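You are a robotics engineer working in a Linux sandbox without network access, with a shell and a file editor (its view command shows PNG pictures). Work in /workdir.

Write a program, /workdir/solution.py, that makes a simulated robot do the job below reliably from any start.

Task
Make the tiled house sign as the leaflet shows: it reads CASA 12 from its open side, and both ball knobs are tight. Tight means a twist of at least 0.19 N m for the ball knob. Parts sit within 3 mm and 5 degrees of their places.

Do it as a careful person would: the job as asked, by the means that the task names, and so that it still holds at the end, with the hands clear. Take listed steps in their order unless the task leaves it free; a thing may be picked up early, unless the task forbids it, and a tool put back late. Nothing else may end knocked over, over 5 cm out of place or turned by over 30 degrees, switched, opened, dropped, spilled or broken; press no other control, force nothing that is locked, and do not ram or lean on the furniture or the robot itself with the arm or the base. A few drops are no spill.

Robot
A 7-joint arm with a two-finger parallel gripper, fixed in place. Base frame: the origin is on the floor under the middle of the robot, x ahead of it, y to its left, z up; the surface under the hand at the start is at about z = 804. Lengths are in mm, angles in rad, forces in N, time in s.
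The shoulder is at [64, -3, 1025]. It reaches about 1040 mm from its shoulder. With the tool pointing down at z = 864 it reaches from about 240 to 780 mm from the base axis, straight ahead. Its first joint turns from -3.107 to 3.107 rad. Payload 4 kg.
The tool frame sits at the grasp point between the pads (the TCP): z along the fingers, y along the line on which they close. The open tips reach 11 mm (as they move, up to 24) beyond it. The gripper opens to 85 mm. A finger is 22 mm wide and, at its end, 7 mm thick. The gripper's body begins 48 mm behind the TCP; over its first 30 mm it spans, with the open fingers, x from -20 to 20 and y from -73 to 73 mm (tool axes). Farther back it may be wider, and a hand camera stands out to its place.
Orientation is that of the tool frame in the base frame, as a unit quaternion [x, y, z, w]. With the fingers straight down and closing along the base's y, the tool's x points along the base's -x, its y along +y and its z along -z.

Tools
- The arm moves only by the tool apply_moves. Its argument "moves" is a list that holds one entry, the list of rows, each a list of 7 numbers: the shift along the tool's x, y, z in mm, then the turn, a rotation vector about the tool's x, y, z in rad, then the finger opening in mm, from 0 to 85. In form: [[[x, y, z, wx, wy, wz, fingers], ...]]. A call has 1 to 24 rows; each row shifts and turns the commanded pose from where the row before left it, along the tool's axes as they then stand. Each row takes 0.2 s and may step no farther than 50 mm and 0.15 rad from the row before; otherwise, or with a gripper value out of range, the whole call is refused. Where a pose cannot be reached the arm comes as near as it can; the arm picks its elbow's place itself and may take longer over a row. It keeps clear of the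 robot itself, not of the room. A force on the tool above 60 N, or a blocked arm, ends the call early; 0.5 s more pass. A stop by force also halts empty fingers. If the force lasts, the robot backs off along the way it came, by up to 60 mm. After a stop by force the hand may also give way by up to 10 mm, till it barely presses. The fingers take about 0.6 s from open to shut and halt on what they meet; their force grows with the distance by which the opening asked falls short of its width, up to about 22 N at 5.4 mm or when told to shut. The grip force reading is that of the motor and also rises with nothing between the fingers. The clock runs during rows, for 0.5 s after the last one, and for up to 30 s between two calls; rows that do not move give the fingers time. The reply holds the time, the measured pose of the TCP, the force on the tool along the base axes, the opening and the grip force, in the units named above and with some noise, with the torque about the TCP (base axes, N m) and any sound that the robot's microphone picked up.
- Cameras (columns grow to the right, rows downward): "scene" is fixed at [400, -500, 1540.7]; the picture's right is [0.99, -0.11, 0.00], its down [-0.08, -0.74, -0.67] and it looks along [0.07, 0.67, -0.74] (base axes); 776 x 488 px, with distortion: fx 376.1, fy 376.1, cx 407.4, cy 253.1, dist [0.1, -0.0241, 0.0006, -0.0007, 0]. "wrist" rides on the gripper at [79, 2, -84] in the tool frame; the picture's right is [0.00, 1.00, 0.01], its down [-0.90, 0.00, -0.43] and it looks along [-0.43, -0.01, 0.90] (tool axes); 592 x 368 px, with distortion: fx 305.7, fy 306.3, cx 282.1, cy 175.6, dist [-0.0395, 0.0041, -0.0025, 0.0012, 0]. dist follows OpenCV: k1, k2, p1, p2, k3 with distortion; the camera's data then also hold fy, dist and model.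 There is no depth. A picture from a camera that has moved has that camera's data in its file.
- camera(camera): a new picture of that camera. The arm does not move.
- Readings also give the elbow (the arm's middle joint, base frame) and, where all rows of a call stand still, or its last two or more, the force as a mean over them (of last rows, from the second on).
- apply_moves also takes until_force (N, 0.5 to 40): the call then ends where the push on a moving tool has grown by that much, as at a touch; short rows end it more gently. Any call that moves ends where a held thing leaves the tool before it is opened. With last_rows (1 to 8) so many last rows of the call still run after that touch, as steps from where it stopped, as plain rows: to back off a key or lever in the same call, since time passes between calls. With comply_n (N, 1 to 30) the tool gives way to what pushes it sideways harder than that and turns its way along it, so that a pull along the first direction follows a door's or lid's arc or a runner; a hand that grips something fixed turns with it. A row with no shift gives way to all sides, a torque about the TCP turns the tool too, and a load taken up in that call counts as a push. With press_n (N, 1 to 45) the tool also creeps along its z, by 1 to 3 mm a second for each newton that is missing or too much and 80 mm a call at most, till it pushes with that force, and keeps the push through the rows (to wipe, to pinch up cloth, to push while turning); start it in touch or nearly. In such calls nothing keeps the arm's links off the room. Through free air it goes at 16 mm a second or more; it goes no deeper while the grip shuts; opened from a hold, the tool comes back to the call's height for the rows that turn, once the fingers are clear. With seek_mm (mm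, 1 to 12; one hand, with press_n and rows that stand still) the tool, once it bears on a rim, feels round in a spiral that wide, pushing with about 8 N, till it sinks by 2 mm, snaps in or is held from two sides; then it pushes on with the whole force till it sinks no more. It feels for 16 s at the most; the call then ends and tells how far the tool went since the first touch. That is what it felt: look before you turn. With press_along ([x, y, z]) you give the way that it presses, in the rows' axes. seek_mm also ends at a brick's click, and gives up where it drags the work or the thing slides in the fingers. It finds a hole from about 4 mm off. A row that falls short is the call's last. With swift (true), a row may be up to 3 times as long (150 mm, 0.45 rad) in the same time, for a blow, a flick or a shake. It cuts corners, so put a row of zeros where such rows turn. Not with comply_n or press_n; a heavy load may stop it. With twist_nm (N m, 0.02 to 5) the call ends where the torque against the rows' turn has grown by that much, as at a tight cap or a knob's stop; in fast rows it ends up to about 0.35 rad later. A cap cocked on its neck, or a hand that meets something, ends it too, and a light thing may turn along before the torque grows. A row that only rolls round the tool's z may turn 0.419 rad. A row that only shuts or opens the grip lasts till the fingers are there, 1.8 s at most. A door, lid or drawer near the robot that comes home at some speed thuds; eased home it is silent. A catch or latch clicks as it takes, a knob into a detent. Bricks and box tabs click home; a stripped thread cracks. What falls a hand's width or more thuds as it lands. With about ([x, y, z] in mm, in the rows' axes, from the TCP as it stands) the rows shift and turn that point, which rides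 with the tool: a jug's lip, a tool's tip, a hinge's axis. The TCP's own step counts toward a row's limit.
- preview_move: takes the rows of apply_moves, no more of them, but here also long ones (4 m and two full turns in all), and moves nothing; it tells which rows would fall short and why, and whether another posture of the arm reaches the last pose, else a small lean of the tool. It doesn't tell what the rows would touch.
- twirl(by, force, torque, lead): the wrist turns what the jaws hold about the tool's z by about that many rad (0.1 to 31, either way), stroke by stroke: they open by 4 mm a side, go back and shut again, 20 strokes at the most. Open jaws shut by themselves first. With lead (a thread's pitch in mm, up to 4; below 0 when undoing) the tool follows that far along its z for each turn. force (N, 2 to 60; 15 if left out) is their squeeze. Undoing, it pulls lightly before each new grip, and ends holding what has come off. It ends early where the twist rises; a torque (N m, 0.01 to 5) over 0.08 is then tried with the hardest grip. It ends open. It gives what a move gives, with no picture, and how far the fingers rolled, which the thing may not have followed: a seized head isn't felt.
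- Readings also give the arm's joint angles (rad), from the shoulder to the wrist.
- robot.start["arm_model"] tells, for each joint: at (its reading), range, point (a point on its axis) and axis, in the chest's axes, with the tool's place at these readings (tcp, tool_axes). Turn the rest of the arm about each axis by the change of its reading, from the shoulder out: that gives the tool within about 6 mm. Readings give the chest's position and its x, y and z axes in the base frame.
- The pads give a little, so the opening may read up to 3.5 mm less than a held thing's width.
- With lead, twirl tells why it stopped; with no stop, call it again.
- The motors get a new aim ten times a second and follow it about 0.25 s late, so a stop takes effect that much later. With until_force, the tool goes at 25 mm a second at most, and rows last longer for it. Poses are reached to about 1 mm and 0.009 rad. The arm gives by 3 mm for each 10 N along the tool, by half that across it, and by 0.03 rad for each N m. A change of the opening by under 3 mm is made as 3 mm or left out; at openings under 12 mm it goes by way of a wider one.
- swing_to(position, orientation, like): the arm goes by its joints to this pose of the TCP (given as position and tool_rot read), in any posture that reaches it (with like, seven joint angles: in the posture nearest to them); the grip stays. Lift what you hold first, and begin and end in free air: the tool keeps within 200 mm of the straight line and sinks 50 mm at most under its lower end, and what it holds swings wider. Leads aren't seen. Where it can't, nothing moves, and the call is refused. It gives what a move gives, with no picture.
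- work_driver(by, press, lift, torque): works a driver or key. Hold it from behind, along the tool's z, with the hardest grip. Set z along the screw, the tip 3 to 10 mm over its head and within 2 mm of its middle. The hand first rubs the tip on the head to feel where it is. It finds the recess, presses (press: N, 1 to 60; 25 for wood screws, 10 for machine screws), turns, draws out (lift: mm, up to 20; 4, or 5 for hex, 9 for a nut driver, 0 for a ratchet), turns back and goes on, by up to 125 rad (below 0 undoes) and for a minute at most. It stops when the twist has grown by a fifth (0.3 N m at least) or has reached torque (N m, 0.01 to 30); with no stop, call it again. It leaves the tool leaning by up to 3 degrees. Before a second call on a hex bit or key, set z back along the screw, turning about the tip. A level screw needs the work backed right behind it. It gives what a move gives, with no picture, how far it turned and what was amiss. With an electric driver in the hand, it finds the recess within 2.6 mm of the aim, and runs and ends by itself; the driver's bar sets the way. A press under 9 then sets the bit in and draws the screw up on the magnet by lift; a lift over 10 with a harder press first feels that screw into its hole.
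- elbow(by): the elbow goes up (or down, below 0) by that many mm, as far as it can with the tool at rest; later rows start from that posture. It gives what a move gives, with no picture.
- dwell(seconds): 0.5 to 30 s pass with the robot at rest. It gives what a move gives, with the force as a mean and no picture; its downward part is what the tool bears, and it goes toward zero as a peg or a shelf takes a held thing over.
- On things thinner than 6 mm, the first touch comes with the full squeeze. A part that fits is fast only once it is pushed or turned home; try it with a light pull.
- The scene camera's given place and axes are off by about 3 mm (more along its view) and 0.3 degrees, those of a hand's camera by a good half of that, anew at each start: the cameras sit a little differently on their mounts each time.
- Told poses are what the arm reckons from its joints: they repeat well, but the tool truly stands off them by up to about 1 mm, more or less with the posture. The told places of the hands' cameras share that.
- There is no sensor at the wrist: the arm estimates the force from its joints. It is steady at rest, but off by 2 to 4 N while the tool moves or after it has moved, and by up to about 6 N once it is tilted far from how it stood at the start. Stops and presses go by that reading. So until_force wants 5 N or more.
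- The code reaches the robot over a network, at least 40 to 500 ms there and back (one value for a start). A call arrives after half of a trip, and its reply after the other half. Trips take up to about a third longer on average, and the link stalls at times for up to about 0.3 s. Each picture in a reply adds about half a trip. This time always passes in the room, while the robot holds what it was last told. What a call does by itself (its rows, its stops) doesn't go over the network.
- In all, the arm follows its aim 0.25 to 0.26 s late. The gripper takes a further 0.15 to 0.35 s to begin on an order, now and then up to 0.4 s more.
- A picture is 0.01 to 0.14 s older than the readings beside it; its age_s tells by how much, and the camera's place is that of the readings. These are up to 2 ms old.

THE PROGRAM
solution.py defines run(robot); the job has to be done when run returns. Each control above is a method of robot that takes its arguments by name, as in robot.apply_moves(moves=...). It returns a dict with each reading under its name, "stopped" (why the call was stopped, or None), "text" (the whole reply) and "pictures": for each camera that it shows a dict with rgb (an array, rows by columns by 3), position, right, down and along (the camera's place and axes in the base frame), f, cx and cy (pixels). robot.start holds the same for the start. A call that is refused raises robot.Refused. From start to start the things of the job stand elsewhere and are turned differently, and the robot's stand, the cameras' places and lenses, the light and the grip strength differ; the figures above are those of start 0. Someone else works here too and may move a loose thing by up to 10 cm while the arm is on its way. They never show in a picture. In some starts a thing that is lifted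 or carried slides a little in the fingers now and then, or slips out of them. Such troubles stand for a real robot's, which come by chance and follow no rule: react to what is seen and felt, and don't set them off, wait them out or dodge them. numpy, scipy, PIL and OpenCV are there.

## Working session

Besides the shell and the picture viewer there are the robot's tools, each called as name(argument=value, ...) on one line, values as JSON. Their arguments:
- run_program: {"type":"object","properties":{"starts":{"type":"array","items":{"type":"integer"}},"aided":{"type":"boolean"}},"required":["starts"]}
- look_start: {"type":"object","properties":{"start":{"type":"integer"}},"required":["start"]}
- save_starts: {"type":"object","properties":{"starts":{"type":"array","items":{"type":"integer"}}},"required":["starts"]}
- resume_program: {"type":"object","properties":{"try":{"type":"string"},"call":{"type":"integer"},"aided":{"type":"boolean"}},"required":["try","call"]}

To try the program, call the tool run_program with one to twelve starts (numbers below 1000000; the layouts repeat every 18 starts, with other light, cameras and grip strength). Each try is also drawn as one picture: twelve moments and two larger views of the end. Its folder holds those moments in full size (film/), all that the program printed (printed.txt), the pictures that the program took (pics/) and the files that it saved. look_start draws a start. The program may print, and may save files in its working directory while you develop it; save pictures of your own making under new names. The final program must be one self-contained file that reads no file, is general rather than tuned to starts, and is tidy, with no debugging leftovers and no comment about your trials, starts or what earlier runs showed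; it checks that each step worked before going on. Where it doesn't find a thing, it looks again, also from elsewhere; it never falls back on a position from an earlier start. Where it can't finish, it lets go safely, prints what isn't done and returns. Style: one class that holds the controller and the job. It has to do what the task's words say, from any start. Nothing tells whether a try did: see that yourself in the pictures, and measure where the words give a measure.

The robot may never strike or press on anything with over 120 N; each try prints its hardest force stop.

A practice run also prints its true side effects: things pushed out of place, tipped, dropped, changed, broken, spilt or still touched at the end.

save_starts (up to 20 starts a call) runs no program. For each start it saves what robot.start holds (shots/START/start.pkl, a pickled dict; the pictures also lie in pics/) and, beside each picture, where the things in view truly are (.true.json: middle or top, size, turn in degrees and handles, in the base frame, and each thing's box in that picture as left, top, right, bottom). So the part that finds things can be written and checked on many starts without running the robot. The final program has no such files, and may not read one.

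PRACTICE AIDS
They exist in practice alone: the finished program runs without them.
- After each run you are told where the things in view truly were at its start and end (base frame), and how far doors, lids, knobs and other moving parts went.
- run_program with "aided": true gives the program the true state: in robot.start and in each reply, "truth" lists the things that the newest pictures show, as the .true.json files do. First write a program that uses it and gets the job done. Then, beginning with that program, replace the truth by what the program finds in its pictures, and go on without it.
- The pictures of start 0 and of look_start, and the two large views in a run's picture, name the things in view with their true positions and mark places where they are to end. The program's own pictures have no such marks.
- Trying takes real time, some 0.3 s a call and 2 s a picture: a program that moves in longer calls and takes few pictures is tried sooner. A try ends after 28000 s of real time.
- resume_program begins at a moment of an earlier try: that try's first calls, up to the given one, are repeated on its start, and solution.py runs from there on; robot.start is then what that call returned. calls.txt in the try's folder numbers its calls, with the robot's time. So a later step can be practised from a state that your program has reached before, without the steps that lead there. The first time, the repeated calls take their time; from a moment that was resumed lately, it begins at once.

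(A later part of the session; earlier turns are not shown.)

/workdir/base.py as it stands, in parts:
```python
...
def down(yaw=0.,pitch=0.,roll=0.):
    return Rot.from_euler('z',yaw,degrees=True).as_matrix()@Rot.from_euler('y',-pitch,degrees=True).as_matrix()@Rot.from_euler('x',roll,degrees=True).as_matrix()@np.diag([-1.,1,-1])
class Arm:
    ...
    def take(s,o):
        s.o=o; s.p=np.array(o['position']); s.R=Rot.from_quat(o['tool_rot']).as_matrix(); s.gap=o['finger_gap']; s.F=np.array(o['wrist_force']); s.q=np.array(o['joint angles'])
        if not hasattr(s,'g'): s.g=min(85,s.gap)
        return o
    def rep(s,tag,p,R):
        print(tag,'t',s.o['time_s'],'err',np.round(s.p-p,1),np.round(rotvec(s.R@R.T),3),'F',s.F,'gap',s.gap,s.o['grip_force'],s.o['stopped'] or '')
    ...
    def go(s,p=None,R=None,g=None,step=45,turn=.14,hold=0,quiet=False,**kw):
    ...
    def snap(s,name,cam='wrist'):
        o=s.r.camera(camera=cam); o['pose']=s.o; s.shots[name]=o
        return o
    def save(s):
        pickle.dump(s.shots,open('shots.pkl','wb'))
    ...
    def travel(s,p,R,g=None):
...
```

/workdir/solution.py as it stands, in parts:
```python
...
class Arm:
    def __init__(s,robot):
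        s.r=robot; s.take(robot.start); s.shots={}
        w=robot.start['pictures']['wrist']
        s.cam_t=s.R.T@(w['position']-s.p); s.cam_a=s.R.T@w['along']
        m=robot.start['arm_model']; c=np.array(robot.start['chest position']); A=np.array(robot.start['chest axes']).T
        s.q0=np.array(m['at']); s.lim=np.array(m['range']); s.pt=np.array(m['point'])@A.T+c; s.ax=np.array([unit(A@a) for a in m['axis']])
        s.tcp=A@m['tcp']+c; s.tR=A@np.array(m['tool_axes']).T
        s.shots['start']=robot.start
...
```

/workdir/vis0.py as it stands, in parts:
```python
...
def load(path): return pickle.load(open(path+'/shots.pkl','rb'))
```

run_program(starts=[0])

```text
start 0: the program ran to its end; ended at 45 s after 40 calls; force stops 0; side effects: none; picture: runs/009_start0/film.png
truly, at the start (base frame, mm): sign frame middle [596.0, 167.0, 854.0], turned -83.0 degrees; letter s tile middle [443.0, 562.0, 850.0], turned 113.0 degrees; lemon tile middle [593.0, -281.0, 850.0], turned -80.0 degrees; number one tile middle [569.0, -159.0, 850.0], turned -80.0 degrees; letter a tile middle [614.0, -233.0, 850.0], turned -85.0 degrees; flower tile middle [519.0, 510.0, 850.0], turned -81.0 degrees; pillar middle [333.0, 508.0, 850.0], turned -15.0 degrees; letter a tile middle [413.0, 511.0, 850.0], turned 104.0 degrees; number two tile middle [483.0, 566.0, 850.0], turned -99.0 degrees; lemon tile middle [495.0, 439.0, 850.0], turned 96.0 degrees; letter c tile middle [499.0, -178.0, 850.0], turned 107.0 degrees; pillar middle [443.0, -210.0, 850.0], turned -154.0 degrees; top rail middle [416.0, 124.0, 839.0], turned 96.0 degrees; ball knob middle [402.0, 425.0, 825.0], turned 51.0 degrees; ball knob middle [432.0, -171.0, 825.0], turned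 -72.0 degrees; left tile rack middle [428.0, 501.0, 819.0], turned -84.0 degrees
truly, at the end (base frame, mm): sign frame middle [596.0, 167.0, 854.0], turned -83.0 degrees; letter s tile middle [443.0, 562.0, 850.0], turned 113.0 degrees; lemon tile middle [593.0, -281.0, 850.0], turned -80.0 degrees; number one tile middle [569.0, -159.0, 850.0], turned -80.0 degrees; letter a tile middle [614.0, -233.0, 850.0], turned -85.0 degrees; flower tile middle [519.0, 510.0, 850.0], turned -81.0 degrees; pillar middle [333.0, 508.0, 850.0], turned -15.0 degrees; letter a tile middle [413.0, 511.0, 850.0], turned 104.0 degrees; number two tile middle [483.0, 566.0, 850.0], turned -99.0 degrees; lemon tile middle [495.0, 439.0, 850.0], turned 96.0 degrees; letter c tile middle [499.0, -178.0, 850.0], turned 107.0 degrees; pillar middle [443.0, -210.0, 850.0], turned -154.0 degrees; top rail middle [416.0, 124.0, 839.0], turned 96.0 degrees; ball knob middle [402.0, 425.0, 825.0], turned 51.0 degrees; ball knob middle [432.0, -171.0, 825.0], turned -72.0 degrees; sign leaflet middle [759.0, 146.0, 937.0], turned -84.0 degrees
travel t 6.8 err [ 0.3 -0.3  1. ] [-0.     0.004 -0.008] F [ 0.5 -0.2 -0.4] gap 85.2 0.1 
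[ 560.  160. 1000.] [ 0.745  0.634  0.819  1.274 -0.452  1.422 -0.752]
```

```bash
cd /workdir; cat $(ls -d runs/*_start0 | tail -1)/log.txt
```

```text
zero dtool [-0.1  0.3 -0.2] dbase [-0.3 -0.1  0.2] drot [ 1.  2. -4.] t 0.8
x.4 dtool [ 0.   0.  -0.1] dbase [0.  0.  0.1] drot [0. 0. 0.] t 0.8
x.4 dtool [0.  0.  0.1] dbase [ 0.   0.  -0.1] drot [0. 0. 0.] t 0.8
x.4 dtool [ 1.3  0.6 -0.1] dbase [ 0.5 -1.3  0.1] drot [0. 0. 0.] t 0.8
x.4 dtool [-0.1  0.1  0.1] dbase [-0.1  0.  -0.1] drot [0. 0. 0.] t 0.8
x.4 dtool [ 0.   0.  -0.1] dbase [0.  0.  0.1] drot [0. 0. 0.] t 0.8
x1.5 dtool [ 2.  -0.7 -0.1] dbase [ 1.9 -0.9  0.1] drot [0. 0. 0.] t 0.8
x2 dtool [ 2.1 -0.2  0.1] dbase [ 1.6 -1.3 -0.1] drot [0. 0. 0.] t 0.8
x2.5 dtool [3.  0.6 0. ] dbase [ 1.7 -2.5  0. ] drot [0. 0. 0.] t 0.8
x3 dtool [ 2.3 -0.1  0.3] dbase [ 1.7 -1.5 -0.3] drot [0. 0. 0.] t 0.8
x3.5 dtool [ 3.3 -0.  -0.7] dbase [ 2.3 -2.3  0.7] drot [0. 0. 0.] t 0.8
x-3.3 dtool [-2.7 -0.1  0. ] dbase [-1.8  2.   0. ] drot [0. 0. 0.] t 0.7
x-4.1 dtool [-4.2  0.5  0.2] dbase [-3.3  2.6 -0.2] drot [0. 0. 0.] t 0.9
wig x.3 dtool [ 0.3 -0.   0. ] dbase [ 0.2 -0.2  0. ] drot [0. 0. 0.] t 1.0
wig x.3 dtool [ 0.3 -0.4 -0.2] dbase [0.5 0.1 0.2] drot [ 2. -1.  2.] t 1.0
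wig x.3 dtool [ 0.6 -0.2  0.4] dbase [ 0.6 -0.3 -0.4] drot [-0. -0. -2.] t 1.0
wig x.3 dtool [-0.1  0.1 -0.2] dbase [-0.2  0.   0.2] drot [0. 0. 0.] t 1.0
rz.003 dtool [ 0.   0.  -0.1] dbase [0.  0.  0.1] drot [0. 0. 0.] t 0.8
rz.003 dtool [0.  0.  0.1] dbase [ 0.   0.  -0.1] drot [0. 0. 0.] t 0.8
rz.003 dtool [-0.1 -0.1 -0.1] dbase [0.  0.1 0.1] drot [ 0. -0.  9.] t 0.8
rz.003 dtool [0.  0.  0.1] dbase [ 0.   0.  -0.1] drot [0. 0. 0.] t 0.8
rz0.015 dtool [ 0.   0.  -0.1] dbase [0.  0.  0.1] drot [ 0. -0. 19.] t 0.7
rz0.025 dtool [0.2 0.1 0. ] dbase [ 0.1 -0.2  0. ] drot [ 0. -0. 22.] t 0.8
rz0.033 dtool [-0.  -0.1  0. ] dbase [0.1 0.1 0. ] drot [ 0. -0. 31.] t 0.8
rz-0.027 dtool [-0.1  0.1  0.2] dbase [-0.1  0.  -0.2] drot [ -0.   0. -22.] t 0.8
wig rz.003 dtool [ 0.2  0.1 -0.3] dbase [ 0.1 -0.2  0.3] drot [ 0. -0.  2.] t 1.0
wig rz.003 dtool [ 0.1 -0.   0.8] dbase [ 0.1 -0.1 -0.8] drot [ 0. -0.  4.] t 1.0
wig rz.003 dtool [ 0.1 -0.  -0.5] dbase [ 0.1 -0.1  0.5] drot [0. 0. 0.] t 1.0
wig rz.003 dtool [ 0.1 -0.1 -0.4] dbase [0.2 0.  0.4] drot [ 3.  1. -0.] t 1.0
wig all .3 .003 dtool [-0.   0.3  0.9] dbase [-0.2 -0.2 -0.9] drot [3. 1. 8.] t 1.2
wig all .3 .003 dtool [ 0.7  0.4 -0.2] dbase [ 0.2 -0.8  0.2] drot [7. 6. 5.] t 0.9
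wig all .3 .003 dtool [ 0.5 -0.1  1.1] dbase [ 0.4 -0.3 -1.1] drot [-3. -3. -3.] t 1.0
wig all .3 .003 dtool [1.1 0.7 0.1] dbase [ 0.3 -1.3 -0.1] drot [10.  7.  4.] t 1.0
down dtool [-0.8 -0.4 20. ] dbase [ -0.3   0.8 -20. ] drot [0. 0. 0.] t 1.0
down dtool [ 0.2 -0.4 20. ] dbase [  0.4   0.1 -20. ] drot [0. 0. 0.] t 1.6
down dtool [ 0.8 -0.6 10.3] dbase [  1.   -0.1 -10.3] drot [0. 0. 0.] t 2.6
[ 0.922  0.883  1.323  1.391 -0.855  1.482 -0.517] 1.7000000000000028 [-0.4  0.1  0.4]
[ 0.445  0.588  0.262  1.37  -0.152  1.185 -1.04 ] 2.799999999999997 [ 0.  -0.1  0.2]
['stopped', 'text', 'time_s', 'position', 'tool_rot', 'wrist_force', 'moment', 'finger_gap', 'grip_force', 'joint angles', 'elbow', 'out of reach, approached as far as the arm can', 'chest position', 'chest axes', 'pictures'] .6, 151.8, 950.2]
tool_rot: [0.907, -0.422, 0.008, -0.004]
wrist_force: [-1.5, 0.9, -1.5]
moment: [-0.12, -0.24, -0.09]
finger_gap: 85.2
grip_force: 0.0
joint angles: [0.445, 0.588, 0.262, 1.37, -0.152, 1.185, -1.04]
elbow: [275.1, 96.0, 1374.1]
out of reach, approached as far as the arm can: row 1
chest position: [-0.1, -0.0, 1024.9]
chest axes: [[1.0, 0.0, 0.0], [0.0, 1.0, 0.0], [0.0, 0.0, 1.0]]
```

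```bash
cd /workdir
cat base.py > solution.py; cat >> solution.py <<'EOF'
def run(robot):
    import sys
    old=sys.stdout; sys.stdout=open('log.txt','w')
    try: job(robot)
    finally: sys.stdout.close(); sys.stdout=old
STD=('time_s','position','tool_rot','joint','elbow','chest','grip_force')
def job(robot):
    a=Arm(robot)
    def txt(tag): print(tag,a.o['time_s'],a.p,[l for l in a.o['text'].split('\n') if not l.startswith(STD)],'stopped:',a.o['stopped'],[k for k in a.o if not k.startswith(STD+('text','stopped','truth','pictures','wrist_f','moment','finger_g'))])
    def knob(name):
        o=a.snap(name); t=min([t for t in o['truth'] if t['name']=='ball knob'],key=lambda t:np.linalg.norm(t['centre']-a.p)); print(name,t['centre'],t['yaw'],t['tilt']); return np.array(t['centre'])
    b=np.array([407.4,420.6,825]); R=down(141,20)
    a.travel(b+[0,0,200],R,45); a.go(b-R[:,2]*100+[0,0,30],R);a.go(b-R[:,2]*50,R); a.go(b-R[:,2]*16.5,R,step=10); a.go(g=0); knob('grip')
    a.go(a.p-R[:,2]*60+[0,0,40],step=20); a.go(a.p+[0,0,70]); knob('lift')
    R=down(230,-70); s=np.array([400,425,812+26])
    a.travel(s+[0,0,150]-R[:,2]*16.5,R); a.go(s+[0,0,8]-R[:,2]*16.5,R); knob('low'); print(a.q)
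    a.go(a.p-[0,0,12],step=1,until_force=5); txt('touch'); knob('touch')
    a.go(g=45); knob('open'); a.go(a.p-R[:,2]*40+[0,0,20],step=15); a.go(a.p+[0,0,120]); 
    R=down(187); a.travel(s+[0,0,130],R); c=knob('stand')
    a.go(c+[0,0,60],R); a.go(c+[0,0,7+12],R,step=10); a.go(g=0); c=knob('regrip'); h=a.p-c
    a.go(a.p+[0,0,150]); st=np.array([572.2,361.2,903.7])
    a.travel(st+[0,0,80],R); a.go(st+[0,0,38+5],R)
    for k in range(3):
        p=st+[0,0,38+5-.3*k]
        a.take(robot.swing_to(position=p.tolist(),orientation=Rot.from_matrix(R).as_quat().tolist(),like=a.q.tolist())); a.rep('swing',p,R)
    knob('over')
    a.go(a.p-[0,0,15],step=1,until_force=6); txt('touch'); knob('on')
    a.take(robot.twirl(by=6,lead=1,torque=.3,force=20)); txt('tw'); knob('tw1')
    for k in range(4):
        a.take(robot.twirl(by=31,lead=1,torque=.3,force=20)); txt('tw'); knob('tw%d'%(k+2))
    a.save()
EOF
```

```text
(no output)
```

run_program(starts=[0], aided=true)

```text
start 0: the program ran to its end; ended at 349 s after 44 calls; force stops 0; side effects: none; picture: runs/010_start0/film.png
truly, at the start (base frame, mm): sign frame middle [596.0, 167.0, 854.0], turned -83.0 degrees; letter s tile middle [443.0, 562.0, 850.0], turned 113.0 degrees; lemon tile middle [593.0, -281.0, 850.0], turned -80.0 degrees; number one tile middle [569.0, -159.0, 850.0], turned -80.0 degrees; letter a tile middle [614.0, -233.0, 850.0], turned -85.0 degrees; flower tile middle [519.0, 510.0, 850.0], turned -81.0 degrees; pillar middle [333.0, 508.0, 850.0], turned -15.0 degrees; letter a tile middle [413.0, 511.0, 850.0], turned 104.0 degrees; number two tile middle [483.0, 566.0, 850.0], turned -99.0 degrees; lemon tile middle [495.0, 439.0, 850.0], turned 96.0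 degrees; letter c tile middle [499.0, -178.0, 850.0], turned 107.0 degrees; pillar middle [443.0, -210.0, 850.0], turned -154.0 degrees; top rail middle [416.0, 124.0, 839.0], turned 96.0 degrees; ball knob middle [402.0, 425.0, 825.0], turned 51.0 degrees; ball knob middle [432.0, -171.0, 825.0], turned -72.0 degrees; left tile rack middle [428.0, 501.0, 819.0], turned -84.0 degrees
truly, at the end (base frame, mm): sign frame middle [596.0, 168.0, 854.0], turned -83.0 degrees; letter s tile middle [443.0, 562.0, 850.0], turned 113.0 degrees; lemon tile middle [593.0, -281.0, 850.0], turned -80.0 degrees; number one tile middle [569.0, -159.0, 850.0], turned -80.0 degrees; letter a tile middle [614.0, -233.0, 850.0], turned -85.0 degrees; flower tile middle [519.0, 510.0, 850.0], turned -81.0 degrees; pillar middle [333.0, 508.0, 850.0], turned -15.0 degrees; letter a tile middle [413.0, 511.0, 850.0], turned 104.0 degrees; number two tile middle [483.0, 566.0, 850.0], turned -99.0 degrees; lemon tile middle [495.0, 439.0, 850.0], turned 96.0 degrees; letter c tile middle [499.0, -178.0, 850.0], turned 107.0 degrees; pillar middle [443.0, -210.0, 850.0], turned -154.0 degrees; top rail middle [416.0, 124.0, 839.0], turned 96.0 degrees; ball knob middle [454.0, 394.0, 816.0], turned -112.0 degrees; ball knob middle [432.0, -171.0, 825.0], turned -72.0 degrees; left tile rack middle [428.0, 501.0, 819.0], turned -84.0 degrees
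```

```bash
cd /workdir; cat $(ls -d runs/*_start0 | tail -1)/log.txt | grep -v '^go'
```

```text
travel t 7.0 err [ 0.3 -0.5  0.2] [ 0.005  0.001 -0.001] F [ 0.9  1.4 -1.4] gap 45.3 0.1 
[ 407.  421. 1025.] [ 0.998  0.667  0.639  1.129 -0.696  1.616 -1.096]
grip [402.0, 425.0, 825.0] 51.0 90
lift [419.0, 412.0, 988.0] 59.0 88
travel t 20.7 err [-0.4  0.2  0.2] [-0.    -0.002  0.004] F [ 0.8  0.5 -2.5] gap 25.1 22.2 
[390. 413. 994.] [ 1.424  0.489  0.67   2.531 -2.96   1.044  2.791]
low [403.0, 429.0, 969.0] -145.0 2
[ 1.22   0.501  0.4    2.531 -3.058  1.086  2.929]
touch 25.3 [391.5 414.6 969.3] ['wrist_force: [0.3, 1.9, -0.2]', 'moment: [-0.44, 0.25, -0.3]', 'finger_gap: 25.1'] stopped: None []
touch [404.0, 430.0, 958.0] -145.0 2
open [404.0, 451.0, 824.0] 167.0 77
travel t 33.3 err [0.4 0.8 0.2] [ 0.008 -0.002 -0.002] F [-1.2  1.1  1.4] gap 45.3 0.1 
[400. 425. 968.] [ 0.599  0.682 -0.569  1.236 -2.786 -1.314  2.112]
stand [405.0, 450.0, 824.0] 167.0 77
regrip [405.0, 451.0, 824.0] 167.0 77
travel t 41.0 err [-0.4  0.8 -1.2] [-0.     0.002 -0.002] F [-0.2 -1.5 -3.1] gap 39.1 20.9 
[572. 361. 984.] [ 0.417  0.906 -0.613  0.759 -2.674 -1.578  2.438]
swing t 42.9 err [-0.2 -0.2 -0.4] [-0.002 -0.    -0.002] F [-1.2  1.3 -3.3] gap 38.8 20.0 
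swing t 43.8 err [-0.1 -0.3 -0.2] [-0.002 -0.    -0.004] F [ 0.7  0.9 -2.3] gap 38.8 20.9 
swing t 44.7 err [ 0.  -0.5  0.1] [-0.002 -0.    -0.004] F [ 0.7  1.5 -1.3] gap 38.8 20.9 
over [570.0, 362.0, 928.0] 159.0 79
touch 48.4 [572.5 361.4 933. ] ['wrist_force: [-2.9, 1.5, 2.9]', 'moment: [-0.39, -0.3, 0.11]', 'finger_gap: 38.8'] stopped: None []
on [570.0, 362.0, 915.0] 159.0 79
tw 74.7 [569.  356.  920.6] ['wrist_force: [-1.1, 0.7, -0.9]', 'mean force: [-1.26, 0.81, -0.83]', 'moment: [-0.17, -0.18, -0.17]', 'finger_gap: 5.6', 'fingers rolled: 5.236', 'strokes: 2', 'stopped: the grip shut on nothing'] stopped: the grip shut on nothing ['mean force', 'fingers rolled', 'strokes']
tw1 [454.0, 394.0, 816.0] -112.0 77
tw 136.1 [570.9 361.7 919.9] ['wrist_force: [-1.5, 2.0, -1.0]', 'mean force: [-1.36, 1.83, -1.25]', 'moment: [-0.51, -0.12, 0.03]', 'finger_gap: 12.7', 'fingers rolled: 15.708', 'strokes: 6'] stopped: None ['mean force', 'fingers rolled', 'strokes']
tw2 [454.0, 394.0, 816.0] -112.0 77
tw 206.6 [571.1 362.1 919.6] ['wrist_force: [-1.6, -1.0, -0.9]', 'mean force: [-1.66, -1.03, -0.9]', 'moment: [0.12, -0.31, 0.08]', 'finger_gap: 12.7', 'fingers rolled: 15.708', 'strokes: 6'] stopped: None ['mean force', 'fingers rolled', 'strokes']
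tw3 [454.0, 394.0, 816.0] -112.0 77
tw 278.0 [570.8 361.8 918.6] ['wrist_force: [0.3, 0.5, -1.2]', 'mean force: [0.06, 0.41, -1.24]', 'moment: [-0.16, -0.03, -0.12]', 'finger_gap: 12.7', 'fingers rolled: 15.708', 'strokes: 6'] stopped: None ['mean force', 'fingers rolled', 'strokes']
tw4 [454.0, 394.0, 816.0] -112.0 77
tw 348.6 [572.1 362.3 917.1] ['wrist_force: [-0.7, 2.9, -1.1]', 'mean force: [-0.59, 2.87, -1.2]', 'moment: [-0.41, -0.21, -0.2]', 'finger_gap: 12.7', 'fingers rolled: 15.708', 'strokes: 6'] stopped: None ['mean force', 'fingers rolled', 'strokes']
tw5 [454.0, 394.0, 816.0] -112.0 77
```

```bash
cd /workdir
mkdir -p src; cat > src/0_head.py <<'EOF'
"""Assembles the tiled house sign: nine tiles, two pillars, the top rail and two ball knobs.

Lengths are in mm and angles in rad unless a name or comment says degrees.  A pose is a
4 x 4 matrix.  Everything is measured with the wrist camera against models of the parts.
"""
import itertools
from types import SimpleNamespace as Record

import cv2
import numpy as np
from scipy import ndimage
from scipy.optimize import least_squares
from scipy.spatial.transform import Rotation

EOF
cat > src/1_geometry.py <<'EOF'
# ---------------------------------------------------------------------------- geometry

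EX, EY, EZ = np.eye(3)


def norm(v):
    return np.linalg.norm(v, axis=-1)


def unit(v):
    v = np.asarray(v, float)
    return v / np.maximum(norm(v), 1e-9)[..., None]


def rot(vector):
    return Rotation.from_rotvec(vector).as_matrix()


def rotvec(matrix):
    return Rotation.from_matrix(matrix).as_rotvec()


def pose(place=(0, 0, 0), axes=np.eye(3)):
    """Builds one pose, or a stack of them."""
    place, axes = np.asarray(place, float), np.asarray(axes, float)
    out = np.zeros(np.broadcast_shapes(place.shape[:-1], axes.shape[:-2]) + (4, 4))
    out[..., :3, :3], out[..., :3, 3], out[..., 3, 3] = axes, place, 1
    return out


def inverse(at):
    return np.linalg.inv(at)


def apply(at, points):
    """Takes points from a pose's own axes to the axes it is given in."""
    points = np.asarray(points, float)
    place = at[..., :3, 3] if points.ndim == 1 or at.ndim == 2 else at[..., None, :3, 3]
    return points @ np.swapaxes(at[..., :3, :3], -1, -2) + place


def shifted(at, by):
    return pose(at[..., :3, 3] + by, at[..., :3, :3])


def raised(at, height):
    """The same pose, no lower than the given height."""
    return shifted(at, np.maximum(height - at[..., 2, 3], 0)[..., None] * EZ)


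def yaw_of(direction):
    return np.arctan2(direction[..., 1], direction[..., 0])


def pointing(heading, pitch=0.0, roll=0.0):
    """Tool axes, fingers down, with the camera looking along the heading (all in degrees).

    A positive pitch swings the fingers toward the heading and so lowers the camera.
    """
    angles = np.stack(np.broadcast_arrays(heading, -np.asarray(pitch), roll), -1)
    return Rotation.from_euler("ZYX", angles, degrees=True).as_matrix() @ np.diag([-1.0, 1, -1])


def combos(*choices):
    """Every combination of the choices, one array for each."""
    return np.array(list(itertools.product(*choices)), float).T


def tip_reach(gap):
    """How far the finger tips stand beyond the TCP at an opening."""
    return np.sqrt(57.15 ** 2 - (gap / 2 - 5) ** 2) - 32.85


def split_turn(axes):
    """Splits tool axes into a heading and the lean of the fingers from straight down."""
    fingers = axes[:, 2]
    hinge = np.cross(-EZ, fingers)
    lean = unit(hinge) * np.arctan2(norm(hinge), -fingers[2])
    return yaw_of(-rot(-lean) @ axes[:, 0]), lean


def path_between(start, end, step, turn, laps=0):
    """Evenly spaced poses from start to end; laps adds whole turns about the vertical."""
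    (head0, lean0), (head1, lean1) = split_turn(start[:3, :3]), split_turn(end[:3, :3])
    sweep = (head1 - head0 + np.pi) % (2 * np.pi) - np.pi + 2 * np.pi * laps
    shift = end[:3, 3] - start[:3, 3]
    count = int(np.ceil(max(1, norm(shift) / step, (abs(sweep) + norm(lean1 - lean0)) / turn)))
    part = np.linspace(0, 1, count + 1)
    axes = rot(lean0 + np.outer(part, lean1 - lean0)) @ pointing(np.degrees(head0 + part * sweep))
    return pose(start[:3, 3] + np.outer(part, shift), axes)


def measure_arm(start):
    """The shoulder's place and the link lengths, from the robot's own arm model."""
    model = start["arm_model"]
    point, axis = np.array(model["point"]), unit(model["axis"])
    chest = np.array(start["chest position"])
    return Record(shoulder=chest + [point[0, 0], point[0, 1], point[1, 2]],
                  upper=abs((point[3] - point[1]) @ axis[2]),
                  fore=abs((point[5] - point[3]) @ axis[4]),
                  hand=norm(model["tcp"] - point[5]))


def posture(arm, tools):
    """Rough elbow-up joint angles for tool poses."""
    fingers = tools[..., :3, 2]
    wrist = tools[..., :3, 3] - arm.hand * fingers - arm.shoulder
    q1 = yaw_of(wrist)
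    bend = (norm(wrist) ** 2 - arm.upper ** 2 - arm.fore ** 2) / (2 * arm.upper * arm.fore)
    q4 = np.arccos(np.clip(bend, -1, 1))
    q2 = (np.arctan2(norm(wrist[..., :2]), wrist[..., 2])
          - np.arctan2(arm.fore * np.sin(q4), arm.upper + arm.fore * np.cos(q4)))
    slope = q2 + q4
    fore = np.stack([np.sin(slope) * np.cos(q1), np.sin(slope) * np.sin(q1), np.cos(slope)], -1)
    side = np.stack([-np.sin(q1), np.cos(q1), 0 * q1], -1)
    hinge = unit(np.cross(fore, fingers))
    q5 = np.arctan2((np.cross(hinge, side) * fore).sum(-1), (hinge * side).sum(-1))
    q6 = np.arccos(np.clip((fore * fingers).sum(-1), -1, 1))
    q7 = np.arctan2((hinge * tools[..., :3, 0]).sum(-1), -(hinge * tools[..., :3, 1]).sum(-1))
    return np.stack([q1, q2, 0 * q1, q4, q5, q6, q7], -1)


def slack(arm, tools):
    """The least angle left to a joint's end or to a stretched joint; below 0 is out of reach."""
    q = posture(arm, tools)
    low = np.array([-2.5, -1.0, -3.0, 0.15, -2.6, 0.15, -2.9])
    high = np.array([2.5, 2.0, 3.0, 2.45, 2.6, 1.98, 2.9])
    return np.minimum(q - low, high - q).min(-1)


EOF
cat > tmp/collect.py <<'EOF'
import pickle
class C:
    def __init__(s,robot):
        s.robot=robot; s.arm=measure_arm(robot.start); s.note(robot.start); s.opening=85.; s.shots={'start':robot.start}; s.f=open('log.txt','w')
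        w=robot.start['pictures']['wrist']; s.camera=inverse(s.tool)@pose(w['position'],np.array([w['right'],w['down'],w['along']]).T)
    def note(s,o):
        s.o=o; s.tool=pose(o['position'],Rotation.from_quat(o['tool_rot']).as_matrix())
    def follow(s,path):
        steps=inverse(path[:-1])@path[1:]
        rows=np.c_[steps[:,:3,3],rotvec(steps[:,:3,:3]),np.full(len(steps),s.opening)].tolist()
        for k in range(0,len(rows),24):
            s.note(s.robot.apply_moves(moves=[rows[k:k+24]]))
            if s.o['stopped'] or 'out of reach' in s.o['text']: print(s.o['text'],file=s.f); return False
        return True
    def travel(s,T):
        paths=[path_between(s.tool,T,45,.145,l) for l in(0,-1,1)]
        ok=[p for p in paths if abs(np.unwrap(np.r_[s.o['joint angles'][6],posture(s.arm,p)[:,6]])[-1])<np.pi]
        if not(ok and s.follow(ok[0])):
            print('swing',file=s.f)
            s.note(s.robot.swing_to(position=T[:3,3].tolist(),orientation=Rotation.from_matrix(T[:3,:3]).as_quat().tolist(),like=posture(s.arm,T).tolist()))
        q=posture(s.arm,s.tool); dz=s.arm.shoulder[2]+s.arm.upper*np.cos(q[1])-s.o['elbow'][2]
        print(s.o['time_s'],T[:3,3].round(),q.round(2),s.o['joint angles'],round(dz),file=s.f)
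    def snap(s,name):
        s.note(s.robot.dwell(seconds=.5)); o=s.robot.camera(camera='wrist'); o['pose']=s.o; s.shots[name]=o; return o
    def look(s,name,eye,target,headings=np.arange(0,360,15),zmin=950):
        axes=pointing(*combos(headings,np.arange(-45,31,7.5),(-30,-15,0,15,30)))
        eye=np.array(eye,float); h0=posture(s.arm,s.tool)
        for k in range(20):
            tools=pose(eye-axes@s.camera[:3,3],axes)
            d=apply(inverse(tools@s.camera),target); d=d[:,:2]/np.maximum(d[:,2:],1)
            off=np.hypot(d[:,0]*.6,d[:,1]+.12)
            cost=4*off+.25*abs(posture(s.arm,tools)-h0)[:,4:].sum(1)+.5*np.arccos(-axes[:,2,2].clip(-1,1))+1e3*((slack(s.arm,tools)<.1)|(tools[:,2,3]<zmin)|(off>.3))
            if cost.min()<1e3: break
            eye=eye+15*unit((s.arm.shoulder-eye)*[1,1,0])
        print(name,k,end=' ',file=s.f); s.travel(tools[cost.argmin()]); return s.snap(name)
def run(robot):
    a=C(robot)
    ys=[-330,-130,70,270,470]
    if a.tool[1,3]>70: ys=ys[::-1]
    T={}
    for k,y in enumerate(ys):
        R=pointing(180,-25); a.travel(pose([490+60*(k%2),y,1210]-R@a.camera[:3,3],R)); o=a.snap('over%d'%k)
        for t in o['truth']: T[(t['name'],round(t['centre'][0]/30),round(t['centre'][1]/30))]=t
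    T=list(T.values())
    fr=[t for t in T if t['name']=='sign frame'][0]; z=fr['foot_top_z'][0]
    yaw=np.radians(fr['yaw'] if fr['yaw']<0 else fr['yaw']-180); B=pose([*fr['centre'][:2],z],rot(EZ*yaw))
    for side in ([-1,1] if ys[-1]>0 else [1,-1]):
        for k,(eye,tg) in enumerate([((440,130,270),(380,-80,45)),((290,140,270),(330,-80,45)),((290,-300,270),(330,-90,45)),((440,-300,270),(380,-90,45))]):
            a.look('rack%d_%d'%(side,k),apply(B,np.multiply(eye,[side,1,1])),apply(B,np.multiply(tg,[side,1,1])))
        mine=[t for t in T if apply(inverse(B),t['centre'])[0]*side>0]
        for k,t in enumerate([t for t in mine if t['name'].endswith('tile')][:2]+[t for t in mine if t['name'] in('pillar','ball knob')]):
            h,p=combos((t['yaw'],t['yaw']+180),np.arange(-30,21,5)); tools=pose(np.array(t['centre'])+[0,0,85 if 'knob' not in t['name'] else 120],pointing(h,p))
            cost=abs(p+2)+abs(posture(a.arm,tools)[:,6])+1e3*(slack(a.arm,tools)<.1)
            if cost.min()<1e3:
                a.opening=22 if 'tile' in t['name'] else 40
                a.travel(tools[cost.argmin()]); a.snap('hover%d_%d'%(side,k))['target']=t
        a.opening=85; a.travel(shifted(a.tool,EZ*15))
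        a.look('frame%d'%side,apply(B,[side*230,-60,250]),apply(B,[side*150,-40,0]),headings=[90*side+d for d in(-15,0,15)])
    a.shots['things']=T
    pickle.dump(a.shots,open('shots.pkl','wb')); a.f.close()
EOF
cat src/0_head.py src/1_geometry.py > tmp/geo.py; cat tmp/geo.py tmp/collect.py > solution.py; cd tmp; python3 -c "
from geo import *
import pickle
d=pickle.load(open('../runs/007_start0/shots.pkl','rb')); arm=measure_arm(d['start']); print(arm)
for k in 'abcdefk':
    o=d[k]['pose']; print(posture(arm,pose(o['position'],Rotation.from_quat(o['tool_rot']).as_matrix())).round(2),o['joint angles'])
"
```

```text
namespace(shoulder=array([  59.9,    0. , 1024.9]), upper=np.float64(420.7594125940363), fore=np.float64(314.30560092651604), hand=np.float64(309.50006462034867))
[ 0.55  0.79  0.    1.01  0.    1.34 -2.  ] [0.56, 0.792, 0.037, 1.009, -0.024, 1.339, -1.977]
[0.55 0.8  0.   1.01 0.   1.34 1.15] [0.539, 0.796, -0.023, 1.004, 0.019, 1.342, 1.14]
[ 0.55  0.8   0.    0.99  0.01  1.35 -0.43] [0.555, 0.803, 0.016, 0.991, -0.005, 1.351, -0.426]
[0.72 0.46 0.   1.72 0.41 0.64 2.25] [0.695, 0.461, -0.03, 1.717, 0.431, 0.639, 2.241]
[ 0.73  1.03  0.    0.6   0.29  1.71 -2.17] [0.745, 1.028, 0.059, 0.6, 0.244, 1.71, -2.15]
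[0.04 0.66 0.   1.27 0.01 1.21 1.65] [0.023, 0.66, -0.023, 1.265, 0.021, 1.215, 1.644]
[ 0.2   0.51  0.    1.71 -0.28  0.63 -2.45] [0.215, 0.511, 0.023, 1.707, -0.302, 0.634, -2.426]
```

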